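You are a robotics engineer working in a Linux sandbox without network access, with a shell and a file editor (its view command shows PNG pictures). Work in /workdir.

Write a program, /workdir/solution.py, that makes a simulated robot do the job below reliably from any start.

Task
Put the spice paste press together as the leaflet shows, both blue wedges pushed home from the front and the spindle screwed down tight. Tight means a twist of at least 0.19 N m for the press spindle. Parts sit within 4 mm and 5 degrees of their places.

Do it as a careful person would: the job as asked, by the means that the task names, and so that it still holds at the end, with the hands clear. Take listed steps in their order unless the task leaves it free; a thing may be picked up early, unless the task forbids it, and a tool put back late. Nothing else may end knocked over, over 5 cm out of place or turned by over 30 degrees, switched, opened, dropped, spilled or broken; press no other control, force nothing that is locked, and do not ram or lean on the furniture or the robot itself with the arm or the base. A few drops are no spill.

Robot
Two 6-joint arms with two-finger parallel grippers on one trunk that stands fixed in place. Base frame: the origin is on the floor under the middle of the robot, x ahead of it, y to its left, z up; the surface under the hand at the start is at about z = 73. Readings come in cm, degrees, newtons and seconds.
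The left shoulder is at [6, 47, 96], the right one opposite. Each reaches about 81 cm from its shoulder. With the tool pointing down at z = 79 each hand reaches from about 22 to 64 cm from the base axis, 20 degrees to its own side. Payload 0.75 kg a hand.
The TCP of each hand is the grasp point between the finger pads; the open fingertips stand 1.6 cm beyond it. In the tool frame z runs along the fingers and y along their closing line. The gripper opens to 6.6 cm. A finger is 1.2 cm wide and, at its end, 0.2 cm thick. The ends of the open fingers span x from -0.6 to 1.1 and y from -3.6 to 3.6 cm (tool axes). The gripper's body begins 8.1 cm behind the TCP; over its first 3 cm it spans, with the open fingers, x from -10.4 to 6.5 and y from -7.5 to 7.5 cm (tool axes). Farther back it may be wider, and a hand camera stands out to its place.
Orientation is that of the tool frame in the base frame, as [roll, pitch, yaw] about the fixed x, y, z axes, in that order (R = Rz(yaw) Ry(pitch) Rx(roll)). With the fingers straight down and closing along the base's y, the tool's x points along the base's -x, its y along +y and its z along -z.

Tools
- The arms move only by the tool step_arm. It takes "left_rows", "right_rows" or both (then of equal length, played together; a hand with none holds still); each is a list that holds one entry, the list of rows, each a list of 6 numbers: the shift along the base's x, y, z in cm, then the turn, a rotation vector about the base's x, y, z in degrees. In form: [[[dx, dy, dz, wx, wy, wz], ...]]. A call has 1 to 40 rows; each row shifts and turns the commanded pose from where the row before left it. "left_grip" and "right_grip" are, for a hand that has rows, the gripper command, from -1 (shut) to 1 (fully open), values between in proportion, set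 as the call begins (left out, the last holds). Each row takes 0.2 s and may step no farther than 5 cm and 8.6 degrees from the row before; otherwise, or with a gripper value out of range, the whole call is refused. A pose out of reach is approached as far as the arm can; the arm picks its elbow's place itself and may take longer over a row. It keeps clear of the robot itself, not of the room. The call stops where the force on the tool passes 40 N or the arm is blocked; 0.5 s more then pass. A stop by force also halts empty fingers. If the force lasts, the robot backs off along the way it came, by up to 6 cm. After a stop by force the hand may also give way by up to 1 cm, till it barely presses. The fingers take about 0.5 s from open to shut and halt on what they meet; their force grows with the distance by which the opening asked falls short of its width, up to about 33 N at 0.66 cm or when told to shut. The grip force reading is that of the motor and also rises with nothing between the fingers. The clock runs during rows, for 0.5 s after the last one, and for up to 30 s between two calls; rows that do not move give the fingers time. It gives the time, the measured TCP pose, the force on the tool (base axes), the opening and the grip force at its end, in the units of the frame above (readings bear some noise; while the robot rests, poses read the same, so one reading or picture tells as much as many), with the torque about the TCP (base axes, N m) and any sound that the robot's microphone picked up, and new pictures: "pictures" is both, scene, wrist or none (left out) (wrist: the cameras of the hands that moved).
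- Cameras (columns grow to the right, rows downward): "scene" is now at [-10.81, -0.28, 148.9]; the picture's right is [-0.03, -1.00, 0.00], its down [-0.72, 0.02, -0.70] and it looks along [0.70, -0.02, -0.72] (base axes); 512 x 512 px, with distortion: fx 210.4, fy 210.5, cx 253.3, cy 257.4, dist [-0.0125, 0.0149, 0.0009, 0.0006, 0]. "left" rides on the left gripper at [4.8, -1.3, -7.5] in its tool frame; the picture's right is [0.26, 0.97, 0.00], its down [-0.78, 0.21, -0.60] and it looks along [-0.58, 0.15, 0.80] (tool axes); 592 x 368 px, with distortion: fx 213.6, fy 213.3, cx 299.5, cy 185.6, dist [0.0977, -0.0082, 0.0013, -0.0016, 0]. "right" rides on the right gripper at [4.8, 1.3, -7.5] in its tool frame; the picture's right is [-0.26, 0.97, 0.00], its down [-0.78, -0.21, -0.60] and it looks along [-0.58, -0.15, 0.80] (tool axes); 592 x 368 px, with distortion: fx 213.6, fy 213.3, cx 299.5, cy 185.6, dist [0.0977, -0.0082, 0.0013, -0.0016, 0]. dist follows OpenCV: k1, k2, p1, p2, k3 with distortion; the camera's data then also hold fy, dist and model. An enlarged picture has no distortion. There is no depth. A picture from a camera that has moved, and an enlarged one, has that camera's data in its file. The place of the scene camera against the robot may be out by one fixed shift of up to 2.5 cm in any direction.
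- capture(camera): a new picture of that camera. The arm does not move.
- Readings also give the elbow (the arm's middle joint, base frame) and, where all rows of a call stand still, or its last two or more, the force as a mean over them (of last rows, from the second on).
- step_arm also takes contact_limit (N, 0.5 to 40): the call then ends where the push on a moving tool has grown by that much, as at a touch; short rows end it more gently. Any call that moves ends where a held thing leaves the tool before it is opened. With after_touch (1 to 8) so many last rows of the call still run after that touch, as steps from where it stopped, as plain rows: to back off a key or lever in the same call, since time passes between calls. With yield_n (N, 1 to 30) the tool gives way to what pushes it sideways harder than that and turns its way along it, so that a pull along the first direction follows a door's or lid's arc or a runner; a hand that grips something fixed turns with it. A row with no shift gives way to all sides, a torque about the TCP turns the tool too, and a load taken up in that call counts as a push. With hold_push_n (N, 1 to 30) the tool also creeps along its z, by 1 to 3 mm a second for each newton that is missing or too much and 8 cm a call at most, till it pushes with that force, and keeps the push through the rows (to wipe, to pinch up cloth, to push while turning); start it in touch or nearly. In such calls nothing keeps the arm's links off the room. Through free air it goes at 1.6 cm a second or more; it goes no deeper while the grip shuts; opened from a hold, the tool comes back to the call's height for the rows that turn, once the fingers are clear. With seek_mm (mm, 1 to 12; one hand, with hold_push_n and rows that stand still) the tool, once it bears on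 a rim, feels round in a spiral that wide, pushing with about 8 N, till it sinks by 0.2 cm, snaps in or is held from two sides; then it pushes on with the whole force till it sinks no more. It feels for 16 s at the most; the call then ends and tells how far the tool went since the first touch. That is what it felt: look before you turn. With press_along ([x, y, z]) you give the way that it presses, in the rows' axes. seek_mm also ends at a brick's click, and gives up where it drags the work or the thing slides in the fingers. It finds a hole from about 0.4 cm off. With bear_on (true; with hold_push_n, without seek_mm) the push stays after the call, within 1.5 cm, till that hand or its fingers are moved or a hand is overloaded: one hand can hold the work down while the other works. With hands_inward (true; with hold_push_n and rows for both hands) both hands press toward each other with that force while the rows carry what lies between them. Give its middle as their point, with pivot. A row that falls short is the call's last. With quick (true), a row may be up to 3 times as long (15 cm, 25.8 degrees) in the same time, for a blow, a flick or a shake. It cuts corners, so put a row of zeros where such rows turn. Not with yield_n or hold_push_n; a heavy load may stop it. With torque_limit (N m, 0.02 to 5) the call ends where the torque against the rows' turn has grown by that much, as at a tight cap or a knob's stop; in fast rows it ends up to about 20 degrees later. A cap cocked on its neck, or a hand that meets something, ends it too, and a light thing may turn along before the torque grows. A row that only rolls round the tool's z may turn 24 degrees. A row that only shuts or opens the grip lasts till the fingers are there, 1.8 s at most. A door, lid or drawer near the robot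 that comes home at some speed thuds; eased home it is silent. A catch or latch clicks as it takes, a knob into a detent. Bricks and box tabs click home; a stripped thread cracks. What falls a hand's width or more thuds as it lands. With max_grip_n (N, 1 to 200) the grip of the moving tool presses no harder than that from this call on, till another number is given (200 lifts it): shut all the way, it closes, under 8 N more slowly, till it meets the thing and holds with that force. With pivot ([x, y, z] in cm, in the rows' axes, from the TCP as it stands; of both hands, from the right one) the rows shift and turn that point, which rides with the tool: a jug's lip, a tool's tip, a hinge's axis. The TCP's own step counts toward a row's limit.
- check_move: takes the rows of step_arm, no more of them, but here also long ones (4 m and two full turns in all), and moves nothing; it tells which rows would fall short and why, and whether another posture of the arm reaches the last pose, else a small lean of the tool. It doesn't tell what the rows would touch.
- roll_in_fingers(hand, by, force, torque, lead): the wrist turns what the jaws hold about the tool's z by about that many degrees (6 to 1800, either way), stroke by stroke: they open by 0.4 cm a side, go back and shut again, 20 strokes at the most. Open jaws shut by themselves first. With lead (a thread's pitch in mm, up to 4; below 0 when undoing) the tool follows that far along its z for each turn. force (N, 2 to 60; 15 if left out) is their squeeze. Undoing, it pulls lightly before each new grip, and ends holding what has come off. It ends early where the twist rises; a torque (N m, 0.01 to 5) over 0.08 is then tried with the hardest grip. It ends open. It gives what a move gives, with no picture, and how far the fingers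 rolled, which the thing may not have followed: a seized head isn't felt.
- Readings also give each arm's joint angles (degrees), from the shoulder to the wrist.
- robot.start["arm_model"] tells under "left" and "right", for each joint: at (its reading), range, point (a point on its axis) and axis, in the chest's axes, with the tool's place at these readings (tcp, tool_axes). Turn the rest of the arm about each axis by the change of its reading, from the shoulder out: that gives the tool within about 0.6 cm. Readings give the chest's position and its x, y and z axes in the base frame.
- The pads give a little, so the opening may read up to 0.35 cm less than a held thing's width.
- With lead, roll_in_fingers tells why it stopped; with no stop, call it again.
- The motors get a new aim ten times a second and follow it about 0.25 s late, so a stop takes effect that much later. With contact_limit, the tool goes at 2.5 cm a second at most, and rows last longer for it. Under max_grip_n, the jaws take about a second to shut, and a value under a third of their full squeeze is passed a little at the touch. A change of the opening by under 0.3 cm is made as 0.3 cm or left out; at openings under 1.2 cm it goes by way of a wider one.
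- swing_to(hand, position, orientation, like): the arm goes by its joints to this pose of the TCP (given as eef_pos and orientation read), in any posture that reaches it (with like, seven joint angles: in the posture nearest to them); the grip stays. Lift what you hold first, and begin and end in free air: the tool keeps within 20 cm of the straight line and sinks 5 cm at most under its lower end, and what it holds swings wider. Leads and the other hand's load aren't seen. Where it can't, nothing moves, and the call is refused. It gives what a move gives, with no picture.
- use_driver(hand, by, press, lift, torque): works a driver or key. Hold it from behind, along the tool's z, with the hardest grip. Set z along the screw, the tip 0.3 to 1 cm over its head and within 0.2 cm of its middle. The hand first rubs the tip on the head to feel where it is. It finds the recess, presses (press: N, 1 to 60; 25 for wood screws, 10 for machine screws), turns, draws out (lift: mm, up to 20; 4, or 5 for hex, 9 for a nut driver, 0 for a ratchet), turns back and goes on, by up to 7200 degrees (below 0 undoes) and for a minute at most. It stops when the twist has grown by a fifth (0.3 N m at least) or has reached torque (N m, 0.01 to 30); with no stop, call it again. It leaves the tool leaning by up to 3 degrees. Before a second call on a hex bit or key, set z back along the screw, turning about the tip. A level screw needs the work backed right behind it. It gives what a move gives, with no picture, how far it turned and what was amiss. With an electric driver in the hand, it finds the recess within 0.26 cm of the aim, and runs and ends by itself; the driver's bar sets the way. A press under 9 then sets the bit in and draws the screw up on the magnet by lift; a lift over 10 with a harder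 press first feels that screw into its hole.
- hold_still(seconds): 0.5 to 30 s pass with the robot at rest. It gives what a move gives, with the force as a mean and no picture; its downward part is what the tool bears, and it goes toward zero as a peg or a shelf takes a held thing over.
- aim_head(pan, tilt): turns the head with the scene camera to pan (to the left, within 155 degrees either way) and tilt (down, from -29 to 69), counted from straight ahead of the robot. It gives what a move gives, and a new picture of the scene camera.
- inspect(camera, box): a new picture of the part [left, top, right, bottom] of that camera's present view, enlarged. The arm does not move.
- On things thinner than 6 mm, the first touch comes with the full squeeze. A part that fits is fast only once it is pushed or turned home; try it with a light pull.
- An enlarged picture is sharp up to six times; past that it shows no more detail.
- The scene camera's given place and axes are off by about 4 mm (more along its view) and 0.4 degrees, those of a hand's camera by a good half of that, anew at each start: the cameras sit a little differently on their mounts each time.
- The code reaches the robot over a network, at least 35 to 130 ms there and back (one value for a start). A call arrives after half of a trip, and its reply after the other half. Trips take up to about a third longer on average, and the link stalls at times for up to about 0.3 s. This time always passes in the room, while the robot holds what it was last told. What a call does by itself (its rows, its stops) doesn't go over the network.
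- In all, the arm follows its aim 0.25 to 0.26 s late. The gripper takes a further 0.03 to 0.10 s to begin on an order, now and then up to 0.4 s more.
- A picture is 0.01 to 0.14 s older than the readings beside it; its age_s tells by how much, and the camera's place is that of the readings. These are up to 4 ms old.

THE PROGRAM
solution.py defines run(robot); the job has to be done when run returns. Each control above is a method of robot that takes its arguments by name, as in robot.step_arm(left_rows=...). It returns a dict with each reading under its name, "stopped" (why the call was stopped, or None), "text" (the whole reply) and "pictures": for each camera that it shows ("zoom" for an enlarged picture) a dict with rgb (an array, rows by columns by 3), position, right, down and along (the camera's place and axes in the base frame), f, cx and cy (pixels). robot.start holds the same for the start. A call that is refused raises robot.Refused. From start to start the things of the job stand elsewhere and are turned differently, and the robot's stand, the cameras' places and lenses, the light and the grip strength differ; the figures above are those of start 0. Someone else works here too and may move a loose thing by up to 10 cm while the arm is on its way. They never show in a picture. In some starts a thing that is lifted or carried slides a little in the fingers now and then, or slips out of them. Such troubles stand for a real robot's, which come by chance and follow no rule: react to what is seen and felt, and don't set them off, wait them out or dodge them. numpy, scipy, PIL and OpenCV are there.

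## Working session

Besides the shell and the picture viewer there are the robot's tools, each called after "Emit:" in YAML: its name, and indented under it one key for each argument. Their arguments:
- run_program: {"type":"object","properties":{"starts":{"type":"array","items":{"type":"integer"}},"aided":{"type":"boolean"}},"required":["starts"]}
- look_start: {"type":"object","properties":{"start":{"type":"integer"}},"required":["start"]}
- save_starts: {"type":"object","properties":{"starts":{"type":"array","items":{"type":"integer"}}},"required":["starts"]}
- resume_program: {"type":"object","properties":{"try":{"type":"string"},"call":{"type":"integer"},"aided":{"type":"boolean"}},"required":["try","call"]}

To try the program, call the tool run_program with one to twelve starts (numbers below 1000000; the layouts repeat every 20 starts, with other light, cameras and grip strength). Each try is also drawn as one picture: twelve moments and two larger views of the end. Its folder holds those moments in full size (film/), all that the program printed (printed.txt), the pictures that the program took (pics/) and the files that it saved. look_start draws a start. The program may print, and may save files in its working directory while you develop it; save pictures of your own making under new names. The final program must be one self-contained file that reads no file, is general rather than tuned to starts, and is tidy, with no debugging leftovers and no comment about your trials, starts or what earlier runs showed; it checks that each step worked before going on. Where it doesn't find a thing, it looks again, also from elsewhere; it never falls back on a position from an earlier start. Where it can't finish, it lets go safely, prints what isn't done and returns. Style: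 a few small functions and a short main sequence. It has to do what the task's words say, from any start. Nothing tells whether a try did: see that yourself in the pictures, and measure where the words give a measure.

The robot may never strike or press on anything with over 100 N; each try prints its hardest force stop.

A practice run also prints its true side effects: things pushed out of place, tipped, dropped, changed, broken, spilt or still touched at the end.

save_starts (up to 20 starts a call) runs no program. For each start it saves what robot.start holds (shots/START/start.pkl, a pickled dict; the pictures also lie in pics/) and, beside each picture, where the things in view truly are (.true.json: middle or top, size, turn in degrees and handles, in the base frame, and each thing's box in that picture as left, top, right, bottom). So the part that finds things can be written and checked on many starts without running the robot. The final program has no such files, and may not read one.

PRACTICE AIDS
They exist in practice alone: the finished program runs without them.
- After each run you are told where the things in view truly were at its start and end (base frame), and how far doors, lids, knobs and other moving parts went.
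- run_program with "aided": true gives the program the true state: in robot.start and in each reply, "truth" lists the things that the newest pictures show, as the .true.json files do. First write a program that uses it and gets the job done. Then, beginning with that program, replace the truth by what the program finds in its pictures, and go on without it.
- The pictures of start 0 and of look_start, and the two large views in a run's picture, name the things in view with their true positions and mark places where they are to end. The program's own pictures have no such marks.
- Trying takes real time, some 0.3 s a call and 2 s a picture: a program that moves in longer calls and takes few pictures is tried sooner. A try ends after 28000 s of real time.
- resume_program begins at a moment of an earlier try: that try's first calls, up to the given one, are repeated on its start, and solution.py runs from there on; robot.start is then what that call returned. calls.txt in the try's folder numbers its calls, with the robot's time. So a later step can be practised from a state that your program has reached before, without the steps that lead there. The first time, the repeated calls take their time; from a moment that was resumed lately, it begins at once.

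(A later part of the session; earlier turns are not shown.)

```bash
cd /workdir; cat src/d_arm.py; cat src/e_cell.py
```

```text
# ---------------------------------------------------------------- the arms

LINKS = ((0, 0, 0), (0, 0, 0), (5.955, 0, 30), (0, 0, 30), (0, 0, 0), (0, 0, 0))
AXES = np.array([Z, Y, Y, Z, Y, Z])
TOOL = 19.97                                            # from the wrist's centre to the TCP
LIMITS = np.array([(-170, -100, 24, -165, 12, -170), (170, 68, 170, 165, 122, 170)])
FRICTION = np.array([0.12, 1.25, 0.3, 0.12, 0.13, 0.1])  # how far each joint trails its command, in degrees
OPEN = 6.6
# What may be wrong in an arm's readings: each joint's zero, its sag under load, the arm's place against
# the scene camera, the camera's place on the hand, and a rest that holds only nearby.
ERRORS = np.r_[[1.3] * 6, [1.2] * 6, [1.3] * 3, [0.1] * 3, 0.25, 0.25, 0.25, 0.6, 0.6, 0.6]
# What else keeps an arm from its command: an offset of the commanded pose, and each joint's sag.
OFFSET = np.r_[[0.5] * 3, [0.7] * 3, np.zeros(6)]
SAG = np.r_[np.zeros(6), 0.3, 1, 1, 0.7, 1, 0.5]


def senses(path):
    """Which way each joint turns along the path; zero where it is not worth a move."""
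    way = path[-1] - path[0]
    return np.sign(way) * (abs(way) > np.maximum(0.15 * FRICTION, 0.05))


class Arm:
    """An arm's kinematics, its command, and what its camera has taught about its readings."""

    def __init__(self, side, start):
        self.side, self.held = side, None
        self.shoulder = np.add(start["chest position"], start["arm_model"][side]["point"][1])
        self.hand = Body(side + " hand", hand_shape(-1.3 if side == "left" else 1.3), margin=0.6)
        self.fingers = [Body("finger", finger_shape(s), parent=self.hand, margin=0.08) for s in (1, -1)]
        self.forearm = Body("forearm", Shape([box(3, 3, (-2, 32))], pitch=5), margin=1.0)
        self.grasp = Body("grasp", parent=self.hand)
        self.errors, self.cov = np.zeros(len(ERRORS)), np.diag(ERRORS ** 2)
        self.read(start)
        self.camera = Body("camera", local=inv(self.reported) @ camera_pose(start["pictures"][side]), parent=self.hand)
        self.command, self.learnt_at = self.reported, self.joints
        self.trail, self.trail_cov = np.zeros(12), np.diag((OFFSET + SAG) ** 2)

    def read(self, reading):
        self.reported = at(*reading[self.side + "_eef_pos"])
        self.reported[:3, :3] = Rotation.from_euler("xyz", reading[self.side + "_orientation"], degrees=True).as_matrix()
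        self.joints, self.width = self.inverse(self.reported), reading[self.side + "_width"]
        self.torque = -self.reported[:3, 2] @ reading[self.side + "_wrist_torque"]
        self.hand.local = self.reported @ self.correction(self.joints)
        self.forearm.local = self.hand.local @ inv(self.reported) @ self.links(self.joints)[2]
        for finger, sign in zip(self.fingers, (1, -1)):
            finger.local = at(y=sign * self.width / 2)

    def links(self, joints):
        """The frames of the six joints and of the tool."""
        frames = [at(*self.shoulder)]
        for link, axis, angle in zip(LINKS, AXES, joints):
            frames.append(frames[-1] @ pose(link, axis * angle))
        return np.array(frames[1:] + [frames[-1] @ at(z=TOOL)])

    def inverse(self, T):
        wrist = T[:3, 3] - TOOL * T[:3, 2] - self.shoulder
        upper, fore, crook = norm(LINKS[2]), LINKS[3][2], np.arctan2(LINKS[2][0], LINKS[2][2])
        elbow = np.arccos(np.clip((wrist @ wrist - upper ** 2 - fore ** 2) / (2 * upper * fore), -1, 1))
        lean = np.arctan2(norm(wrist[:2]), wrist[2]) - np.arctan2(fore * np.sin(elbow), upper + fore * np.cos(elbow))
        arm = np.degrees([np.arctan2(wrist[1], wrist[0]), lean - crook, elbow + crook])
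        R = (rot(z=arm[0]) @ rot(y=arm[1] + arm[2])).T @ T
        return np.r_[arm, np.degrees(np.arctan2([R[1, 2], norm(R[:2, 2]), R[2, 1]], [R[0, 2], R[2, 2], -R[2, 0]]))]

    def jacobian(self, joints):
        """How a degree of each joint moves the tool, in the base's axes."""
        frames = self.links(joints)
        axes = np.einsum("nij,nj->ni", frames[:6, :3, :3], AXES)
        return np.c_[np.radians(np.cross(axes, frames[6, :3, 3] - frames[:6, :3, 3])), axes].T

    def effects(self, joints):
        """How each of the errors moves the tool, in the tool's own axes."""
        J, R = self.jacobian(joints), self.links(joints)[6, :3, :3]
        turns = np.r_[R.T @ J[:3], R.T @ J[3:]]
        levers = (np.cross(J[3:].T, 10 * R[:, 2])[:, 2] - np.degrees(J[2])) / (40, 40, 30, 10, 10, 10)
        return np.c_[turns, turns * levers, np.r_[R.T, np.zeros((3, 3))], np.eye(6, 3), np.eye(6)]

    def correction(self, joints):
        error = self.effects(joints) @ self.errors
        return pose(error[:3], error[3:])

    def pose_at(self, joints):
        return self.links(joints)[6] @ self.correction(joints)

    def joints_for(self, T):
        """The joints' readings that truly put the tool at T."""
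        joints = self.inverse(T)
        for _ in range(2):
            joints = self.inverse(T @ inv(self.correction(joints)))
        return joints

    def slack(self, T):
        """How many degrees the joints stay within their limits with the tool at T."""
        for solve in (self.inverse, self.joints_for):
            joints = solve(T)
            slack = min((joints - LIMITS[0]).min(), (LIMITS[1] - joints).min())
            if slack < -12:
                break
        return slack

    def doubt(self):
        """The covariance of the hand's pose, grown with the way it has come since the last look."""
        kept = np.exp(-0.02 - norm(self.joints - self.learnt_at) / 60)
        scale = np.r_[np.ones(len(ERRORS) - 6), np.full(6, kept)]
        self.errors, self.learnt_at = self.errors * scale, self.joints
        self.cov = self.cov * np.outer(scale, scale) + np.diag((1 - scale ** 2) * ERRORS ** 2)
        self.hand.local = self.reported @ self.correction(self.joints)
        H = self.effects(self.joints)
        return H @ self.cov @ H.T

    def learn(self, cov):
        """Takes over the hand's pose as a picture has shown it, with its covariance."""
        H = self.effects(self.joints)
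        before = H @ self.cov @ H.T
        gain = self.cov @ H.T @ np.linalg.inv(before)
        self.errors = self.errors + gain @ (twist(inv(self.reported) @ self.hand.local) - H @ self.errors)
        self.cov = self.cov - gain @ (before - cov) @ gain.T

    def path_to(self, T, straight, count):
        """Joint angles from here to T, along a straight line or as the joints go."""
        if not straight:
            return np.linspace(self.joints, self.joints_for(T), count + 1)
        way = step_between(self.hand.world, T)
        return np.array([self.joints] + [self.joints_for(stepped(self.hand.world, way * (k + 1) / count)) for k in range(count)])

    def poses_to(self, T, straight, count):
        return [self.pose_at(joints) for joints in self.path_to(T, straight, count)]

    def command_for(self, joints):
        """The command under which the joints come to rest there, but for their friction."""
        return at(*self.trail[:3]) @ self.links(joints + self.trail[6:])[6] @ rot(*self.trail[3:6])

    def rows(self, path, lift):
        """The rows that lead the joints along the path, or so much higher; the first take up their friction."""
        poses = [at(z=lift) @ self.command_for(joints + FRICTION * senses(path)) for joints in path]
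        lead_in, count = step_between(self.command, poses[0]), int(distance(self.command, poses[0]) / 0.7) + 1
        poses = [stepped(self.command, lead_in * k / count) for k in range(count)] + poses
        self.command = poses[-1]
        return [step_between(A, B).tolist() for A, B in itertools.pairwise(poses)]

    def learn_trail(self, path):
        """Learns how the arm trails its command from where it has ended after the path, in free air."""
        J, way = self.jacobian(self.joints), norm(path[-1] - path[0])
        H = np.c_[block_diag(np.eye(3), self.reported[:3, :3]), J]
        cov = self.trail_cov + np.diag(OFFSET ** 2 * (0.002 + 0.0001 * way) + SAG ** 2 * (0.0025 + 0.0007 * way))
        noise = spread(*[0.08] * 6) + J @ spread(*FRICTION * np.where(senses(path), 0.15, 0.7)) @ J.T
        gain = cov @ H.T @ np.linalg.inv(H @ cov @ H.T + noise)
        DEBUG and MISSES.append((self.side, way, step_between(self.reported, self.links(path[-1])[6])))
        self.trail = self.trail + gain @ step_between(self.reported, self.links(path[-1])[6])
        self.trail[6:] = np.clip(self.trail[6:], -3 * SAG[6:], 3 * SAG[6:])
        self.trail_cov = cov - gain @ H @ cov

    def forget_command(self):
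        """Takes the command to be what holds the arm where it is, as the robot sets it after a stop."""
        self.trail[:6] = 0
        self.command, self.trail_cov = self.command_for(self.joints), self.trail_cov + np.diag((2 * OFFSET) ** 2)

    def shapes(self, T, width):
        """The gripper's shapes and their poses with the tool at T."""
        return [(self.hand.shape, T)] + [(f.shape, T @ at(y=s * width / 2)) for f, s in zip(self.fingers, (1, -1))]


# ---------------------------------------------------------------- the robot and what it knows of the table

TABLE = 73.0
BOARD = 0.8
FIELD = (27, 80), (-58, 58)                             # the part of the table that is searched
NUDGED = spread(0.4, 0.4, 0, 0, 0, 3)
ASKEW = spread(0.25, 0.25, 0.6, 3, 3, 3)
TUMBLED = spread(1, 1, 1, 10, 10, 8)
GRIPPED = spread(0.1, 0.05, 0.1, 0.5, 0.8, 0.5)
PIVOTED = spread(0.1, 0.05, 0.1, 1, 6, 1.5)
SLIPPED = spread(0.4, 0.15, 0.4, 1.5, 5, 2)
STILL = [0] * 6


class Cell:
    def __init__(self, robot):
        self.robot = robot
        self.arms = [Arm(side, robot.start) for side in ("left", "right")]
        self.base, self.parts = press_parts()
        self.boards = [Thing("board", Shape([box(12.5, 15, (0, BOARD), "oak")])) for _ in range(2)]
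        self.stands = stands(self.parts)
        self.things = []                                # those whose places are known
        self.table = Body("table", Shape([box(150, 150, (0, TABLE))], pitch=50))
        self.limits = [self.table, Body("robot", Shape([box((-40, 22), 60, (0, 82))], pitch=50))]
        self.head = self.wide = self.table_colour = self.home = None
        self.back = np.inf                              # how far ahead the boards end

    def everything(self):
        return [self.base, *self.boards, *self.parts, *self.stands]

    def riders(self, thing):
        """The thing and all that it carries."""
        return [t for t in self.everything() if t.rides_on(thing)]

    def holder(self, thing):
        return next((arm for arm in self.arms if arm.held is thing), None)

    def read(self, reading):
        for arm in self.arms:
            arm.read(reading)
        return reading

    # -------- moving

    def step(self, rows, **options):
        """Plays the arms' rows, and gives whether they were all in reach. If not, or if the robot stops,
        the commands fall back to the readings."""
        for first in range(0, max(map(len, rows.values())), 40):
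            orders = {arm.side + "_rows": [own[first:first + 40]] for arm, own in rows.items()}
            try:
                reading = self.read(self.robot.step_arm(**orders, **options))
            except self.robot.Refused as refusal:
                reading = {"stopped": str(refusal)}
            short = reading["stopped"] or "out of reach" in reading["text"]
            for arm in self.arms if short else ():
                arm.forget_command()
            if reading["stopped"]:
                raise Lost(reading["stopped"].split(";")[0])
            if short:
                return False
        return True

    def move(self, goals, straight=True, pace=2.5, touching=False, lift=0.0, **options):
        """Moves hands to their goals together, at so many cm a row. A lift makes them bear some of a load's weight."""
        longest = max(norm(np.reshape(step_between(A, B), (2, 3))) @ (1, 0.55)
                      for arm, T in goals.items() for A, B in itertools.pairwise(arm.poses_to(T, straight, 10)))
        paths = {arm: arm.path_to(T, straight, int(10 * longest / pace) + 1) for arm, T in goals.items()}
        rows = {arm: arm.rows(path, lift) for arm, path in paths.items()}
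        count = max(map(len, rows.values()))
        rows = {arm: [STILL] * (count - len(own)) + own + [STILL] for arm, own in rows.items()}
        if self.step(rows, **options) and not touching:
            for arm, path in paths.items():
                arm.learn_trail(path)

    def reach(self, goals, within=0.15, tries=4, **options):
        """Moves hands through free air until the readings put them within so many cm of their goals."""
        for _ in range(tries):
            self.move(goals, **options)
            if all(distance(arm.hand.world, T) < within for arm, T in goals.items()):
                break

    def ease(self, arms):
        """Takes all push out of the hands' commands, so that they neither press nor creep."""
        self.move({arm: arm.hand.world for arm in arms}, touching=True)

    def roll(self, arm, angle, pace, **options):
        """Turns a hand about its own axis, by its last joint alone, at so many degrees a row."""
        count = int(np.ceil(abs(angle) / pace))
        turn = np.r_[0, 0, 0, angle * (arm.command @ rot(*-arm.trail[3:6]))[:3, 2]]
        arm.command = stepped(arm.command, turn)
        self.step({arm: [(turn / count).tolist()] * count + [STILL] * 3}, **options)

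    def grip(self, widths):
        orders = {arm.side + "_grip": 2 * min(width, OPEN) / OPEN - 1 for arm, width in widths.items()}
        try:
            self.step({arm: [STILL] for arm in widths}, **orders)
        except Lost:                                    # a stop halts the fingers; the hands have given way by now
            self.step({arm: [STILL] for arm in widths}, **orders)

    def obstacles(self, arm):
        bodies = self.limits + self.things + self.robot_bodies()
        return [body for body in bodies if body is not arm.forearm and not body.rides_on(arm.hand)]

    # -------- looking

    def robot_bodies(self):
        return [body for arm in self.arms for body in (arm.hand, *arm.fingers, arm.forearm)]

    def enlarged(self, points):
        """An enlarged picture from the scene camera that shows all the points."""
        uv = np.clip(self.wide.project(points), 0, self.wide.extent - 1)
        low, size = uv.min(0), np.ptp(uv, axis=0)
        counts = np.ceil(size / (0.46 * self.wide.focus)).astype(int)
        side = max((size / counts).max() + 3, self.wide.extent[0] / 7)
        tiles = []
        for cell in np.ndindex(*counts):
            corner = np.clip(low + (np.add(cell, 0.5)) * size / counts - side / 2, 0, self.wide.extent - side)
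            box = np.r_[corner, corner + side].astype(int).tolist()
            tiles.append(self.robot.inspect(camera="scene", box=box)["pictures"]["zoom"])
        return Picture(stitched(tiles), self.head)

    def close_up(self, point):
        return self.enlarged(point + np.array(corners(8, 14, 6)))

    def overview(self, nearest):
        return self.enlarged([(x, y, z) for x in (nearest, 72) for y in (-52, 52) for z in (TABLE, TABLE + 8)])

    def from_hand(self, arm):
        return Picture(self.robot.capture(camera=arm.side)["pictures"][arm.side], arm.camera)

    def calibrate(self, arm):
        """Finds how the camera sits on the hand by where it shows the open fingers' ends."""
        ends = [Body("end", Shape(finger.shape.solids[:1], 0.15), parent=finger) for finger in arm.fingers]
        fit([self.from_hand(arm)], ends, {arm.camera: spread(0.2, 0.2, 0.3, 0.25, 0.25, 0.25)}, blurs=(8, 5, 3, 2, 1.2, 0.8))
        DEBUG and note("camera", arm.side, twist(arm.camera.local)[:3])

    def check_load(self, arm, picture, play):
        """Finds the load anew in the hand's picture if it has moved in the fingers, within the play.
        Gives the covariance that holds for the grasp."""
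        others, fits = self.robot_bodies() + self.things, []
        for cov, guesses, handicap in ((GRIPPED, 0, 0), (play, 3, 0.12)):
            arm.grasp.local = np.eye(4)
            found = best_fit([picture], [arm.held], others, arm.grasp, cov, guesses)
            fits.append((agreement(found) - handicap, arm.grasp.local, cov))
            if fits[0][0] > 0.62:
                break
        _, arm.grasp.local, cov = max(fits, key=lambda f: f[0])
        DEBUG and cov is play and note("  slipped %.2f %.2f" % (fits[0][0], fits[-1][0] + 0.12), twist(arm.grasp.local))
        return cov

    def look(self, arm, around=None, play=SLIPPED):
        """Corrects the hand's pose, its load's and those of the things in view by a picture from the hand,
        and one from the scene camera if a point on the press is given to look around. Gives the pictures
        and the edges."""
        pictures = [self.from_hand(arm)] + ([] if around is None else [self.close_up(around)])
        standing = [t for t in self.things if t is not arm.held]
        mounted = [p for p in self.parts if p.parent is p.host]
        cov = arm.doubt()
        free = {arm.hand: cov} | {t: t.doubt for t in standing if not t.parent} | {p: spread(*p.play) for p in mounted}
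        free |= {other.grasp: ASKEW for other in self.arms if other.held}
        if arm.held:
            free[arm.grasp] = self.check_load(arm, pictures[0], play)
        before = {frame: frame.local for frame in free}
        expected = before | {arm.grasp: np.eye(4)} | {p: p.seat for p in mounted}
        unsure = norm(np.sqrt(np.diag(cov)) * (1, 1, 0.5, 0.2, 0.2, 0.1)) > 0.25
        for widening in (1, 6) if unsure else (0, 6):
            if widening > 1 and around is not None:
                self.locate(self.base, NUDGED, pictures[1])
                expected[self.base] = self.base.local
            if widening:
                best_fit(pictures[:1], standing, self.robot_bodies() + self.things, arm.hand, widening * cov)
            found, left = fit(pictures, self.things, free, self.robot_bodies(), (2.0, 1.2, 0.8), expected)
            DEBUG and self.log(arm, pictures, found, before, cov)
            near, far = ([e for e in found if e.picture is p] for p in (pictures[0], pictures[-1]))
            likely = norm(step_between(before[arm.hand], arm.hand.local)[:3]) < 4.5 * np.sqrt(np.trace(cov[:3, :3]) / 3)
            if likely and plausible(near, standing) and (around is None or plausible(far, [self.base])):
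                arm.learn(left[arm.hand])
                if arm.held and free[arm.grasp] is play:
                    arm.held.local, arm.grasp.local = arm.grasp.local @ arm.held.local, np.eye(4)
                return pictures, found
            for frame, local in before.items():
                frame.local = local
        arm.cov = np.diag(ERRORS ** 2) * 0.1 + 0.9 * arm.cov
        raise Lost(f"the {arm.side} camera does not show what it should")

    def locate(self, thing, cov, picture=None):
        """Corrects a thing's pose within the covariance by the scene camera. Gives the edges."""
        picture = picture or self.close_up(apply(thing.world, thing.shape.middle))
        return best_fit([picture], self.riders(thing), self.robot_bodies() + self.things, thing, cov)

    def forget(self, thing):
        """Gives up what is known about a thing's place."""
        thing.put(thing.world)
        self.things = [t for t in self.things if not t.rides_on(thing)]

    def places(self, supports):
        """Points all over the field, each on the table or on top of those supports whose places are known."""
        places = np.array(list(itertools.product(*(np.arange(*side, 0.8) for side in FIELD), [TABLE])))
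        for body in (body for body in supports if body in self.things):
            for top in np.unique(apply(body.world, body.shape.corners)[:, 2].round(1)):
                inside = body.shape.contains(apply(inv(body.world), places * (1, 1, 0) + (top - 0.15) * Z))
                places[:, 2] = np.maximum(places[:, 2], inside * top)
        return places[places[:, 0] < self.back - 1]

    def sightings(self, thing, pictures, places, rests, cov, count):
        """The poses in which the pictures may show a thing with all that it carries, lying about
        in one of the rests at one of the places. Each comes with its score, the best first."""
        known, scene = self.things, pictures[0]
        shape = Shape([Solid(apply(inv(thing.world) @ t.world, s.corners), s.colour, s.radius)
                       for t in self.riders(thing) for s in t.shape.solids])
        colour = scene.colour_map(shape.solids[0].colour, self.table_colour)
        clues = {p: (p, p.edge_maps(5, [Edges(p, t, known, 2) for t in known]), colour if p is scene else None) for p in pictures}
        to_colour = cv2.distanceTransform(np.uint8(colour < 0.4), cv2.DIST_L2, 3) * 85 / scene.focus[0]
        places = places[scene.sample(to_colour, scene.project(places)) < 2.5 + shape.size / 2]
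        for twin in (t for t in known if t.name == thing.name):
            places = places[norm(places[:, :2] - twin.world[:2, 3]) > shape.size / 2]
        attitudes = [rot(z=yaw) @ rest for rest in rests
                     for yaw in np.arange(0, 360 / (len(thing.turns) if rest[2, 2] == 1 else 1), min(15, 70 / shape.size))]
        seen = []
        for T in likely_poses(clues.values(), shape, attitudes, places, count) if len(places) else ():
            middle = Body("middle", local=at(*apply(T, shape.middle)))
            trial = Body(thing.name, shape, inv(middle.local) @ T, middle)
            found, _ = fit(pictures, [trial], {middle: cov}, known, (6, 3, 1.5, 0.8))
            if agreement(found) > 0.4 and clearance([(shape, trial.world)], known) > -0.35 - cov[2, 2] / 4:
                scores = [agreement([e]) + e.picture.rate(clues[e.picture][1], e.uv, e.normal, clues[e.picture][2], e.bounds)
                          for e in found]
                seen.append((sum(scores) / len(pictures), trial.world))
                DEBUG and CANDS.append((seen[-1][0], trial.world, [(round(s, 2), round(agreement([e]), 2), len(e.uv)) for s, e in zip(scores, found)]))
        return sorted(seen, key=lambda s: -s[0])

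    def settle(self, thing, T):
        """Takes a thing to be at T."""
        thing.put(min((T @ rot(z=turn) for turn in thing.turns), key=lambda P: distance(P, thing.world)))
        self.things = self.things + self.riders(thing)

    def find(self, thing, picture, depth=0.03):
        """Searches the picture for a thing that stands upright on the table or on a board."""
        seen = self.sightings(thing, [picture], self.places(self.boards), [thing.upright], spread(1, 1, depth, 0, 0, 8), 10)
        DEBUG and note(thing.name[:5], seen and round(seen[0][0], 2), end=" ")
        if not seen or seen[0][0] < 0.92:
            raise Lost(f"the {thing.name} was not found")
        T = seen[0][1]
        self.settle(thing, T if thing in self.parts else at(z=TABLE - T[2, 3]) @ T)

    def survey(self, pan):
        """Finds what stands on the table, and with that the scene camera's height and tilt."""
        data = self.read(self.robot.aim_head(pan=pan, tilt=50))["pictures"]["scene"]
        self.head, self.things = Body("head", local=camera_pose(data)), []
        self.wide = Picture(data, self.head)
        front = [(x, y, TABLE) for x in range(28, 42, 2) for y in range(-30, 31, 4)]
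        self.table_colour = np.median(self.wide.colours(self.wide.project(front)), 0)
        picture, mount = self.overview(40), {self.head: self.head.local}
        for thing in (self.base, *self.boards):
            self.find(thing, picture, depth=1.5)
        free = {self.head: spread(1.5, 1.5, 1.5, 0.4, 0.4, 0.4)} | {t: spread(1, 1, 0, 0, 0, 2) for t in self.things}
        fit([picture], self.things, free, blurs=(12, 8, 4, 2, 1.2, 0.8))
        for part in sorted(self.parts, key=lambda p: (p.shape.solids[0].colour == "steel", -len(p.shape.points))):
            with suppress(Lost):
                self.find(part, picture)
        fit([picture], self.things, free | {p: AT_REST for p in self.parts}, blurs=(2, 1.2, 0.8), expected=mount)
        self.back = max(apply(b.world, b.shape.corners)[:, 0].max() for b in self.boards)
        self.limits += [Body("towel rail", Shape([box((10.5, 30), (-34, -26), (27, 32))], pitch=1), self.base.world),
                        Body("whatever stands behind the boards", Shape([box((self.back + 3, 150), 150, (0, 200))], pitch=50))]
        self.home = self.base.world

    def leave_stand(self, stand):
        """Takes a stand, which was found together with its part, to be fixed square on its board."""
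        board = min(self.boards, key=lambda b: norm(b.world[:2, 3] - stand.world[:2, 3]))
        quarters = round((yaw_of(stand.world) - yaw_of(board.world)) / 90)
        stand.put(at(*stand.world[:3, 3]) @ rot(z=yaw_of(board.world) + 90 * quarters), board)

    def review(self):
        """Checks the loose things against a new picture and forgets those that are not surely where they were.
        The base and the boards are searched for at once."""
        picture = self.overview(24)
        for thing in [t for t in self.things if not t.parent]:
            if thing.doubt is ASKEW or not plausible(self.locate(thing, NUDGED, picture), [thing]):
                DEBUG and print("gone:", thing.name)
                self.forget(thing)
        for thing in (self.base, *self.boards):
            if thing not in self.things:
                self.find(thing, picture)
```

```bash
cd /workdir; cat src/b_models.py; cat dev/dry.py; cat /tmp/v.py
```

```text
# ---------------------------------------------------------------- the press and the hands
# Each part is drawn as it sits in the press: x to the back, y to the left, origin under its middle.

def base_shape():
    def cleat(x, y):
        return loft([(x, y, 3.4), (x, y, 3.95), (np.add(x, (0.2, -0.2)), np.add(y, (0.2, -0.2)), 4.43)], "brass")

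    post = [box(1.3, (8.9, 11.1), (3.1, 11.2), "mahogany", 0.1),
            box(0.8, (9.1, 10.9), (11.2, 13.12), "mahogany"),
            box(0.8, (9.1, 9.55), (13.12, 14.02), "mahogany"),
            box(0.8, (10.45, 10.9), (13.12, 14.02), "mahogany"),
            loft([(0.8, (9.1, 10.9), 14.02), (0.8, (9.1, 10.9), 14.7), (0.53, (9.33, 10.67), 15.4)], "mahogany")]
    cleats = mirrored([cleat((5.3, 6.08), (4.53, 6.5)), cleat((2.73, 4.7), (7.6, 8.38))], "x")
    return Shape([box(7, 12, (0, 3.1), "mahogany", 0.3), box(6.6, 8.7, (3.1, 3.4), "black")]
                 + mirrored(post + cleats, "y"))


def frame_shape():
    sections = ((0.26, 0), (0.26, 3.13), (0.35, 3.4))
    cheeks = [loft([((4.4, 4.8), (slot, 7.1), z) for slot, z in sections], "pine"),
              loft([((slot, 4.4), (6.7, 7.1), z) for slot, z in sections], "pine")]
    return Shape(mirrored([box((4.8, 5.2), 7.5, (0, 3.4), "pine")], "x")
                 + mirrored([box(4.8, (7.1, 7.5), (0, 3.4), "pine")] + mirrored(cheeks, "x"), "y"))


def long_shape():
    return Shape(mirrored([box(0.2, (0.26, 7.05), (0, 3.4), "steel")], "y") + [box(0.2, 0.26, (0, 1.7), "steel")])


def short_shape():
    return Shape(mirrored([box((0.26, 4.75), 0.2, (0, 3.4), "steel")], "x") + [box(0.26, 0.2, (1.7, 3.4), "steel")])


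def block_shape(colour):
    return Shape([box(2.0, 3.15, (0, 2.18), colour), box(0.6, 1.6, (2.18, 4.58), colour, 0.12)])


def plate_shape():
    prongs = mirrored(mirrored([box((1.43, 2.4), (8.75, 10.8), (0, 0.7), "steel")], "x"), "y")
    return Shape([box(3.3, 8.75, (0, 0.7), "steel"), drum(1.3, (0.7, 2.28), "brass")] + prongs)


def beam_shape():
    end = [box(2, (10.98, 12.2), (0, 1.98), "mahogany")] + mirrored([box((0.89, 2), (9.01, 10.98), (0, 1.98), "mahogany")], "x")
    return Shape([box(2, 9.01, (0, 1.98), "mahogany"), drum(1.3, (1.98, 2.3), "brass")] + mirrored(end, "y"))


def wedge_shape():
    shaft = [c for x, y in ((-0.9, 0.35), (2.15, 0.35), (2.9, 0.18)) for c in corners([x], y, (0, 0.7))]
    return Shape([box((-2.9, -0.9), 0.7, (0, 1.9), "blue", 0.1), Solid(shaft, "blue")])


def spindle_shape():
    lobes = [drum(0.78, (4.6, 6.2), "black", 0.15, 1.63 * np.sin(a), 1.63 * np.cos(a), 12)
             for a in np.arange(6) * np.pi / 3]
    return Shape([drum(2.08, (4.6, 6.2), "black", 0.15, sides=24), drum(0.55, (0, 3), "steel"),
                  drum(1.1, (3, 3.4), "steel"), drum(0.55, (3.4, 4.6), "steel")] + lobes)


PAD, TIPS = 0.35, 1.8                                   # the pads' middle along the tool's x, and their ends along its z


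def finger_shape(side):
    """A finger: its end, drawn closely, and the rest."""
    end = (corners((-0.19, 0.84), (0, side * 0.08), [TIPS]) + corners((-1.25, 1.86), [side * 0.28], [-1.5])
           + corners((-0.85, 1.47), [side * 1.55], [-1.5]))
    rest = (((-1.25, 1.86), 1.55, -1.5), ((-1.9, 2.8), 2.3, -3.8), ((-2.1, 3.1), 2.5, -4.8), ((-1.6, 2.6), 2.5, -7))
    return Shape([Solid(end), loft([(x, (side * 0.28, side * thick), z) for x, thick, z in rest])])


def hand_shape(camera_y):
    """The gripper without its fingers: rail, motor, wrist, camera and the housing opposite the camera."""
    return Shape([box((-2, 2.4), 7.3, (-9.6, -7)), box((-3.8, 2), 2.4, (-14, -8.8)), box(3.2, 3.2, (-23, -14)),
                  box((4.1, 6.4), (camera_y - 1.1, camera_y + 1.1), (-9.3, -7.1)),
                  box((-11.5, -3.8), 2.4, (-14, -9.6))], pitch=0.6)


AT_REST = spread(0.1, 0.1, 0, 0, 0, 0.6)                # how far a thing may be off since the last look


def tool_poses(grips, back=0.0):
    """Every way to take the grips, each a point for the pads, the axis they close along, and the width.
    Gives the tool's poses, so far back along the fingers, with the widths."""
    holds = []
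    for (point, axis, width), sign, lean in itertools.product(grips, (1, -1), np.arange(-180, 180, 7.5)):
        y, z = sign * axis, apply(rot(*axis * lean), X if axis[2] else -Z)
        G = at(*point)
        G[:3, :3] = np.c_[np.cross(y, z), y, z]
        holds.append((G @ at(-PAD, 0, -back), width))
    return holds


class Thing(Body):
    """Something on the table. Its turns about z are those that leave it looking the same."""

    def __init__(self, name, shape, turns=(0, 180), grips=(), raised=0.0):
        super().__init__(name, shape)
        self.turns, self.holds, self.upright, self.doubt = turns, tool_poses(grips), at(z=raised), AT_REST


class Part(Thing):
    """A part that goes to its seat on its host. It comes from the way out; at the entry, that far
    out, it first meets its guides. Its play is how far it may sit off the seat. Rough holds serve
    only to bring it into a better position."""

    way_out, leeway = Z, 0.45                           # it counts as home within the leeway

    def __init__(self, name, shape, host, seat, entry, play=(0.06, 0.06, 0.03, 0.15, 0.15, 0.5), rough=(), **more):
        super().__init__(name, shape, **more)
        self.host, self.seat, self.entry, self.play = host, at(*seat), entry, play
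        self.rough_holds, self.stands_alone = [*self.holds, *rough], self.upright[2, 3] == 0
        self.origin, self.held_roughly = None, False    # where it was picked up, and how

    def rests(self):
        """About the ways it may lie or lean after a fall, over the origin. Broad parts do not turn over."""
        broad = np.ptp(self.shape.corners, axis=0)[:2].min() > 6
        angles = (12, 25) if broad else (12, 25, 60, 90, 120, 150, 180)
        rests = [rot()] + [rot(*axis * angle * sign) for axis in (X, Y) for angle in angles
                           for sign in ((1,) if 180 in self.turns else (1, -1))]
        rests = [at(*-apply(R, self.shape.middle)[:2], -apply(R, self.shape.corners)[:, 2].min()) @ R for R in rests]
        return [self.upright] + [T for T in rests if apply(T, self.shape.middle)[2] < 4]

    def goal(self, gap=0.0):
        """The pose so far before the seat."""
        return self.host.world @ self.seat @ at(*gap * self.way_out)

    def stations(self):
        """The poses that a hand has to reach with it."""
        return [self.goal(gap) for gap in (0, self.entry, self.entry + 3)]

    def lead_in(self, held_at):
        """The poses, from its seat, by which it goes into its guides when held at that point."""
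        return [at(z=self.entry + 0.35), at(z=self.entry - 0.7)]


class Span(Part):
    """A part that reaches from one guide to another."""

    def lead_in(self, held_at):
        """The held end dips into its guide and is laid against it; then the other end follows."""
        half = self.shape.corners.max(0) * (1, 1, 0)
        end = np.sign(held_at) * (half == half.max())
        dip = max(0.35, 0.05 * half.max())
        tilt = rot(*np.cross(Z, end) * np.degrees(dip / half.max()))
        steps = (0.35 + dip, -0.15, tilt), (-0.1, -0.15, tilt), (-0.1, 0.2, tilt), (-0.7, 0.15, rot())
        return [at(*Z * (self.entry + rise) + shift * end) @ turn for rise, shift, turn in steps]


class Wedge(Part):
    way_out, leeway = -X, 0.95

    def lead_in(self, held_at):
        """The tip, held low, is set on the beam and slides along it into the post."""
        tilt = at(x=2.9) @ rot(y=10) @ at(x=-2.9)
        return [at(-self.entry - gap, 0, rise) @ tilt for gap, rise in ((0.45, 0.35), (0.45, -0.35), (-0.75, -0.35))]


def press_parts():
    """The base, and the parts in the leaflet's order."""
    base = Thing("base", base_shape(), grips=[((0, y, z), axis, width) for y in (-10, 10) for z in (4.6, 5, 5.3, 6, 6.7)
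                                              for axis, width in ((Y, 2.2), (X, 2.6))])
    frame = Part("mould frame", frame_shape(), base, (0, 0, 3.4), 1.05,
                 grips=[((x, y, 3.2), X, 0.8) for x in (-4.8, 4.8) for y in (-2.5, 2.5)]
                 + [((x, y, 3.2), Y, 0.8) for x in (-2.2, 2.2) for y in (-7.1, 7.1)])
    long = Span("long divider", long_shape(), frame, (0, 0, 0), 3.4, grips=[((0, y, 3.8), X, 0.4) for y in (-2.4, 2.4)],
                rough=tool_poses([((0, y, 1.7), Z, 3.4) for y in (-2.2, 2.2, -4.2, 4.2)], TIPS + 0.55))
    short = Span("short divider", short_shape(), frame, (0, 0, 0), 3.4, grips=[((x, 0, 3.8), Y, 0.4) for x in (-2.1, 2.1)],
                 rough=tool_poses([((x, 0, 1.7), Z, 3.4) for x in (-2.1, 2.1, -3.8, 3.8)], TIPS + 0.55))
    rough = tool_poses([((0, 0, 3.5), X, 1.2), ((0, 0, 3.8), Y, 3.2), ((0, 0, 1.1), X, 4.0)], 1.2)
    blocks = [Part(colour + " block", block_shape(colour), frame, (x, y, 0), 3.4, grips=[((0, 0, 4.6), X, 1.2)], rough=rough)
              for colour, y in (("red", 3.45), ("black", -3.45)) for x in (2.3, -2.3)]
    plate = Span("pressure plate", plate_shape(), base, (0, 0, 8.0), 3.2, grips=[((0, 0, 2.85), X, 2.6)],
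                 rough=tool_poses([((0, 0, 2.85), Y, 2.6)]))
    beam = Part("beam", beam_shape(), base, (0, 0, 11.2), 4.2, grips=[((0, 0, 2.3), X, 4.0)],
                rough=tool_poses([((0, y, 1), axis, width) for y in (-4.5, 4.5) for axis, width in ((X, 4.0), (Z, 2.0))], 1.4))
    rough = tool_poses([((-1.9, 0, 1.3), X, 2.0), ((1.3, 0, 0.35), Y, 0.7), ((1.3, 0, 0.35), Z, 0.7)], 1.5)
    wedges = [Wedge("wedge", wedge_shape(), base, (0.1, y, 13.2), 3.8, play=(0.4, 0.06, 0.03, 0.5, 0.3, 1.5),
                    turns=(0,), grips=[((-2, 0, 2.2), Y, 1.4)], rough=rough) for y in (-10, 10)]
    spindle = Part("spindle", spindle_shape(), beam, (0, 0, 0.45), 1.85, play=(0.06, 0.06, 0.3, 0.5, 0.5, 10),
                   turns=range(0, 360, 60), raised=1.0, grips=[((0, 0, 6.4), axis, 4.6) for axis in (X, Y)],
                   rough=tool_poses([((0, 0, 1.8), axis, 1.1) for axis in (X, Y)], 1.2))
    return base, [frame, long, short, *blocks, plate, beam, *wedges, spindle]


def stands(parts):
    """The rails that the dividers stand in at first, and the spindle's holder."""
    def rails(x, y, axis):
        return mirrored([box(x, y, (0, 1.15), "oak", 0.1)], axis)

    solids = {"long divider": rails((0.22, 1.02), 5, "x"), "short divider": rails(3.5, (0.22, 1.02), "y"),
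              "spindle": mirrored([box((0.6, 1.78), 1.78, (-1, 2.98), "oak")], "x")
              + mirrored([box(0.6, (0.6, 1.78), (-1, 2.98), "oak")], "y")}
    return [Body("stand", Shape(solids[part.name]), parent=part) for part in parts if part.name in solids]
# kinematic dry run of the whole job: hands go exactly where they are told; pictures always agree
exec(open('/workdir/dev/replay.py').read())
QUIET=lambda *a,**k:None
def dry(cell):
    g=globals()
    def put(arm,q=None,width=None):
        T=arm.links(arm.joints if q is None else q)[6]
        arm.read({arm.side+'_eef_pos':T[:3,3],arm.side+'_orientation':Rotation.from_matrix(T[:3,:3]).as_euler('xyz',degrees=True),arm.side+'_width':arm.width if width is None else width,arm.side+'_wrist_torque':[0,0,0]})
    def move(goals,straight=True,**k):
        for arm,T in goals.items():
            if arm.slack(T)<-5: _print('   BEYOND',arm.side,twist(T),round(arm.slack(T)),traceback.extract_stack()[-3].name)
            put(arm,arm.joints_for(T))
    def grip(ws):
        for arm,w in ws.items(): put(arm,width=min(w,OPEN) if w>0 else getattr(arm,'want',3.6)-0.1)
    cell.move,cell.grip=move,grip
    cell.look=lambda *a,**k:([],[]); cell.locate=lambda *a,**k:[]; cell.review=QUIET
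    cell.robot.force=lambda a:0; cell.robot.truths={}
    g['agreement']=lambda *a:1.0; g['checkpoint']=QUIET
    if 'real_approach' not in g: g['real_approach']=approach
    def appr(cell,arm,thing,G,width): arm.want=width if width<OPEN else 3.65; real_approach(cell,arm,thing,G,width)
    g['approach']=appr
    def tight(cell,spindle):
        wb=lambda arm:min([KNOB@rot(z=t+90)@rot(y=180) for t in spindle.turns],key=lambda G:abs(arm.joints_for(spindle.world@G)[5]+STROKE))
        arm,G=easiest([(a,wb(a)) for a in cell.arms],spindle.world); _print('T',arm.side[0],round(arm.slack(spindle.world@G)),end=' ')
        make_room(cell,arm); approach(cell,arm,spindle,G,OPEN); withdraw(cell,[arm])
    g['tighten']=tight
    g['note']=lambda *a,**k:_print('P',a[1].split()[0][0],a[1].split(' z ')[1].split(' q ')[0],a[1].split(' q ')[1].split(']')[0],end=' ') if a and a[0]=='pinch' else None; g['print']=lambda *a,**k:_print(*a,**k) if 'Look' in str(a[0]) else None
def whole(cell):
    dry(cell); home=cell.base.world
    for step,arg in [(mount,p) for p in cell.parts]+[(tighten,cell.parts[-1])]+[(slide_base,home)]+[(mount,p) for p in cell.parts[-3:-1]]:
        t=time.time()
        try: step(cell,arg)
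        except Failed as e: _print('FAIL',getattr(arg,'name','home'),e); return
        if time.time()-t>25: _print('   slow',getattr(arg,'name','home'),round(time.time()-t))
    make_room(cell); _print('ok')
if __name__=='__main__': whole(surveyed(sys.argv[1]))
exec(open('/workdir/dev/offline.py').read())
run='039_start42'
n=799
cell=cell_at(f'/workdir/runs/{run}/cp{n:04d}.pkl',run,n)
for a in cell.arms: a.read({a.side+'_eef_pos':[24,44*np.sign(a.shoulder[1]),104],a.side+'_orientation':[180,0,180],a.side+'_width':6.6,a.side+'_wrist_torque':[0,0,0]})
note=lambda *a,**k:None
print(twist(cell.base.world),twist(cell.home))
for x,y in ((34,2.4),(32.5,2.4),(31.3,2.4),(31.7,7.2),(30,2.4),(31.5,-3)):
    cell.base.put(at(x,y,TABLE)); goal=at(52,y,TABLE); out=[]
    for arm in cell.arms:
        for share in (1,0.6,0.4,0.1):
            end=stepped(cell.base.world,share*step_between(cell.base.world,goal))
            holds=[(G,w) for G,w in cell.base.holds if G[1,3]*arm.shoulder[1]>0]
            p=choose_grip(cell,cell.base,holds,[arm],[[cell.base.world,end]])
            if p: out.append((arm.side,share,p[1][:3,3].round(1).tolist(),p[1][:3,2].round(2).tolist(),round(grip_cost(cell,arm,cell.base,p[1],p[2],p[3],0,np.inf),2))); break
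        else: out.append((arm.side,None))
    print(x,y,out)
```

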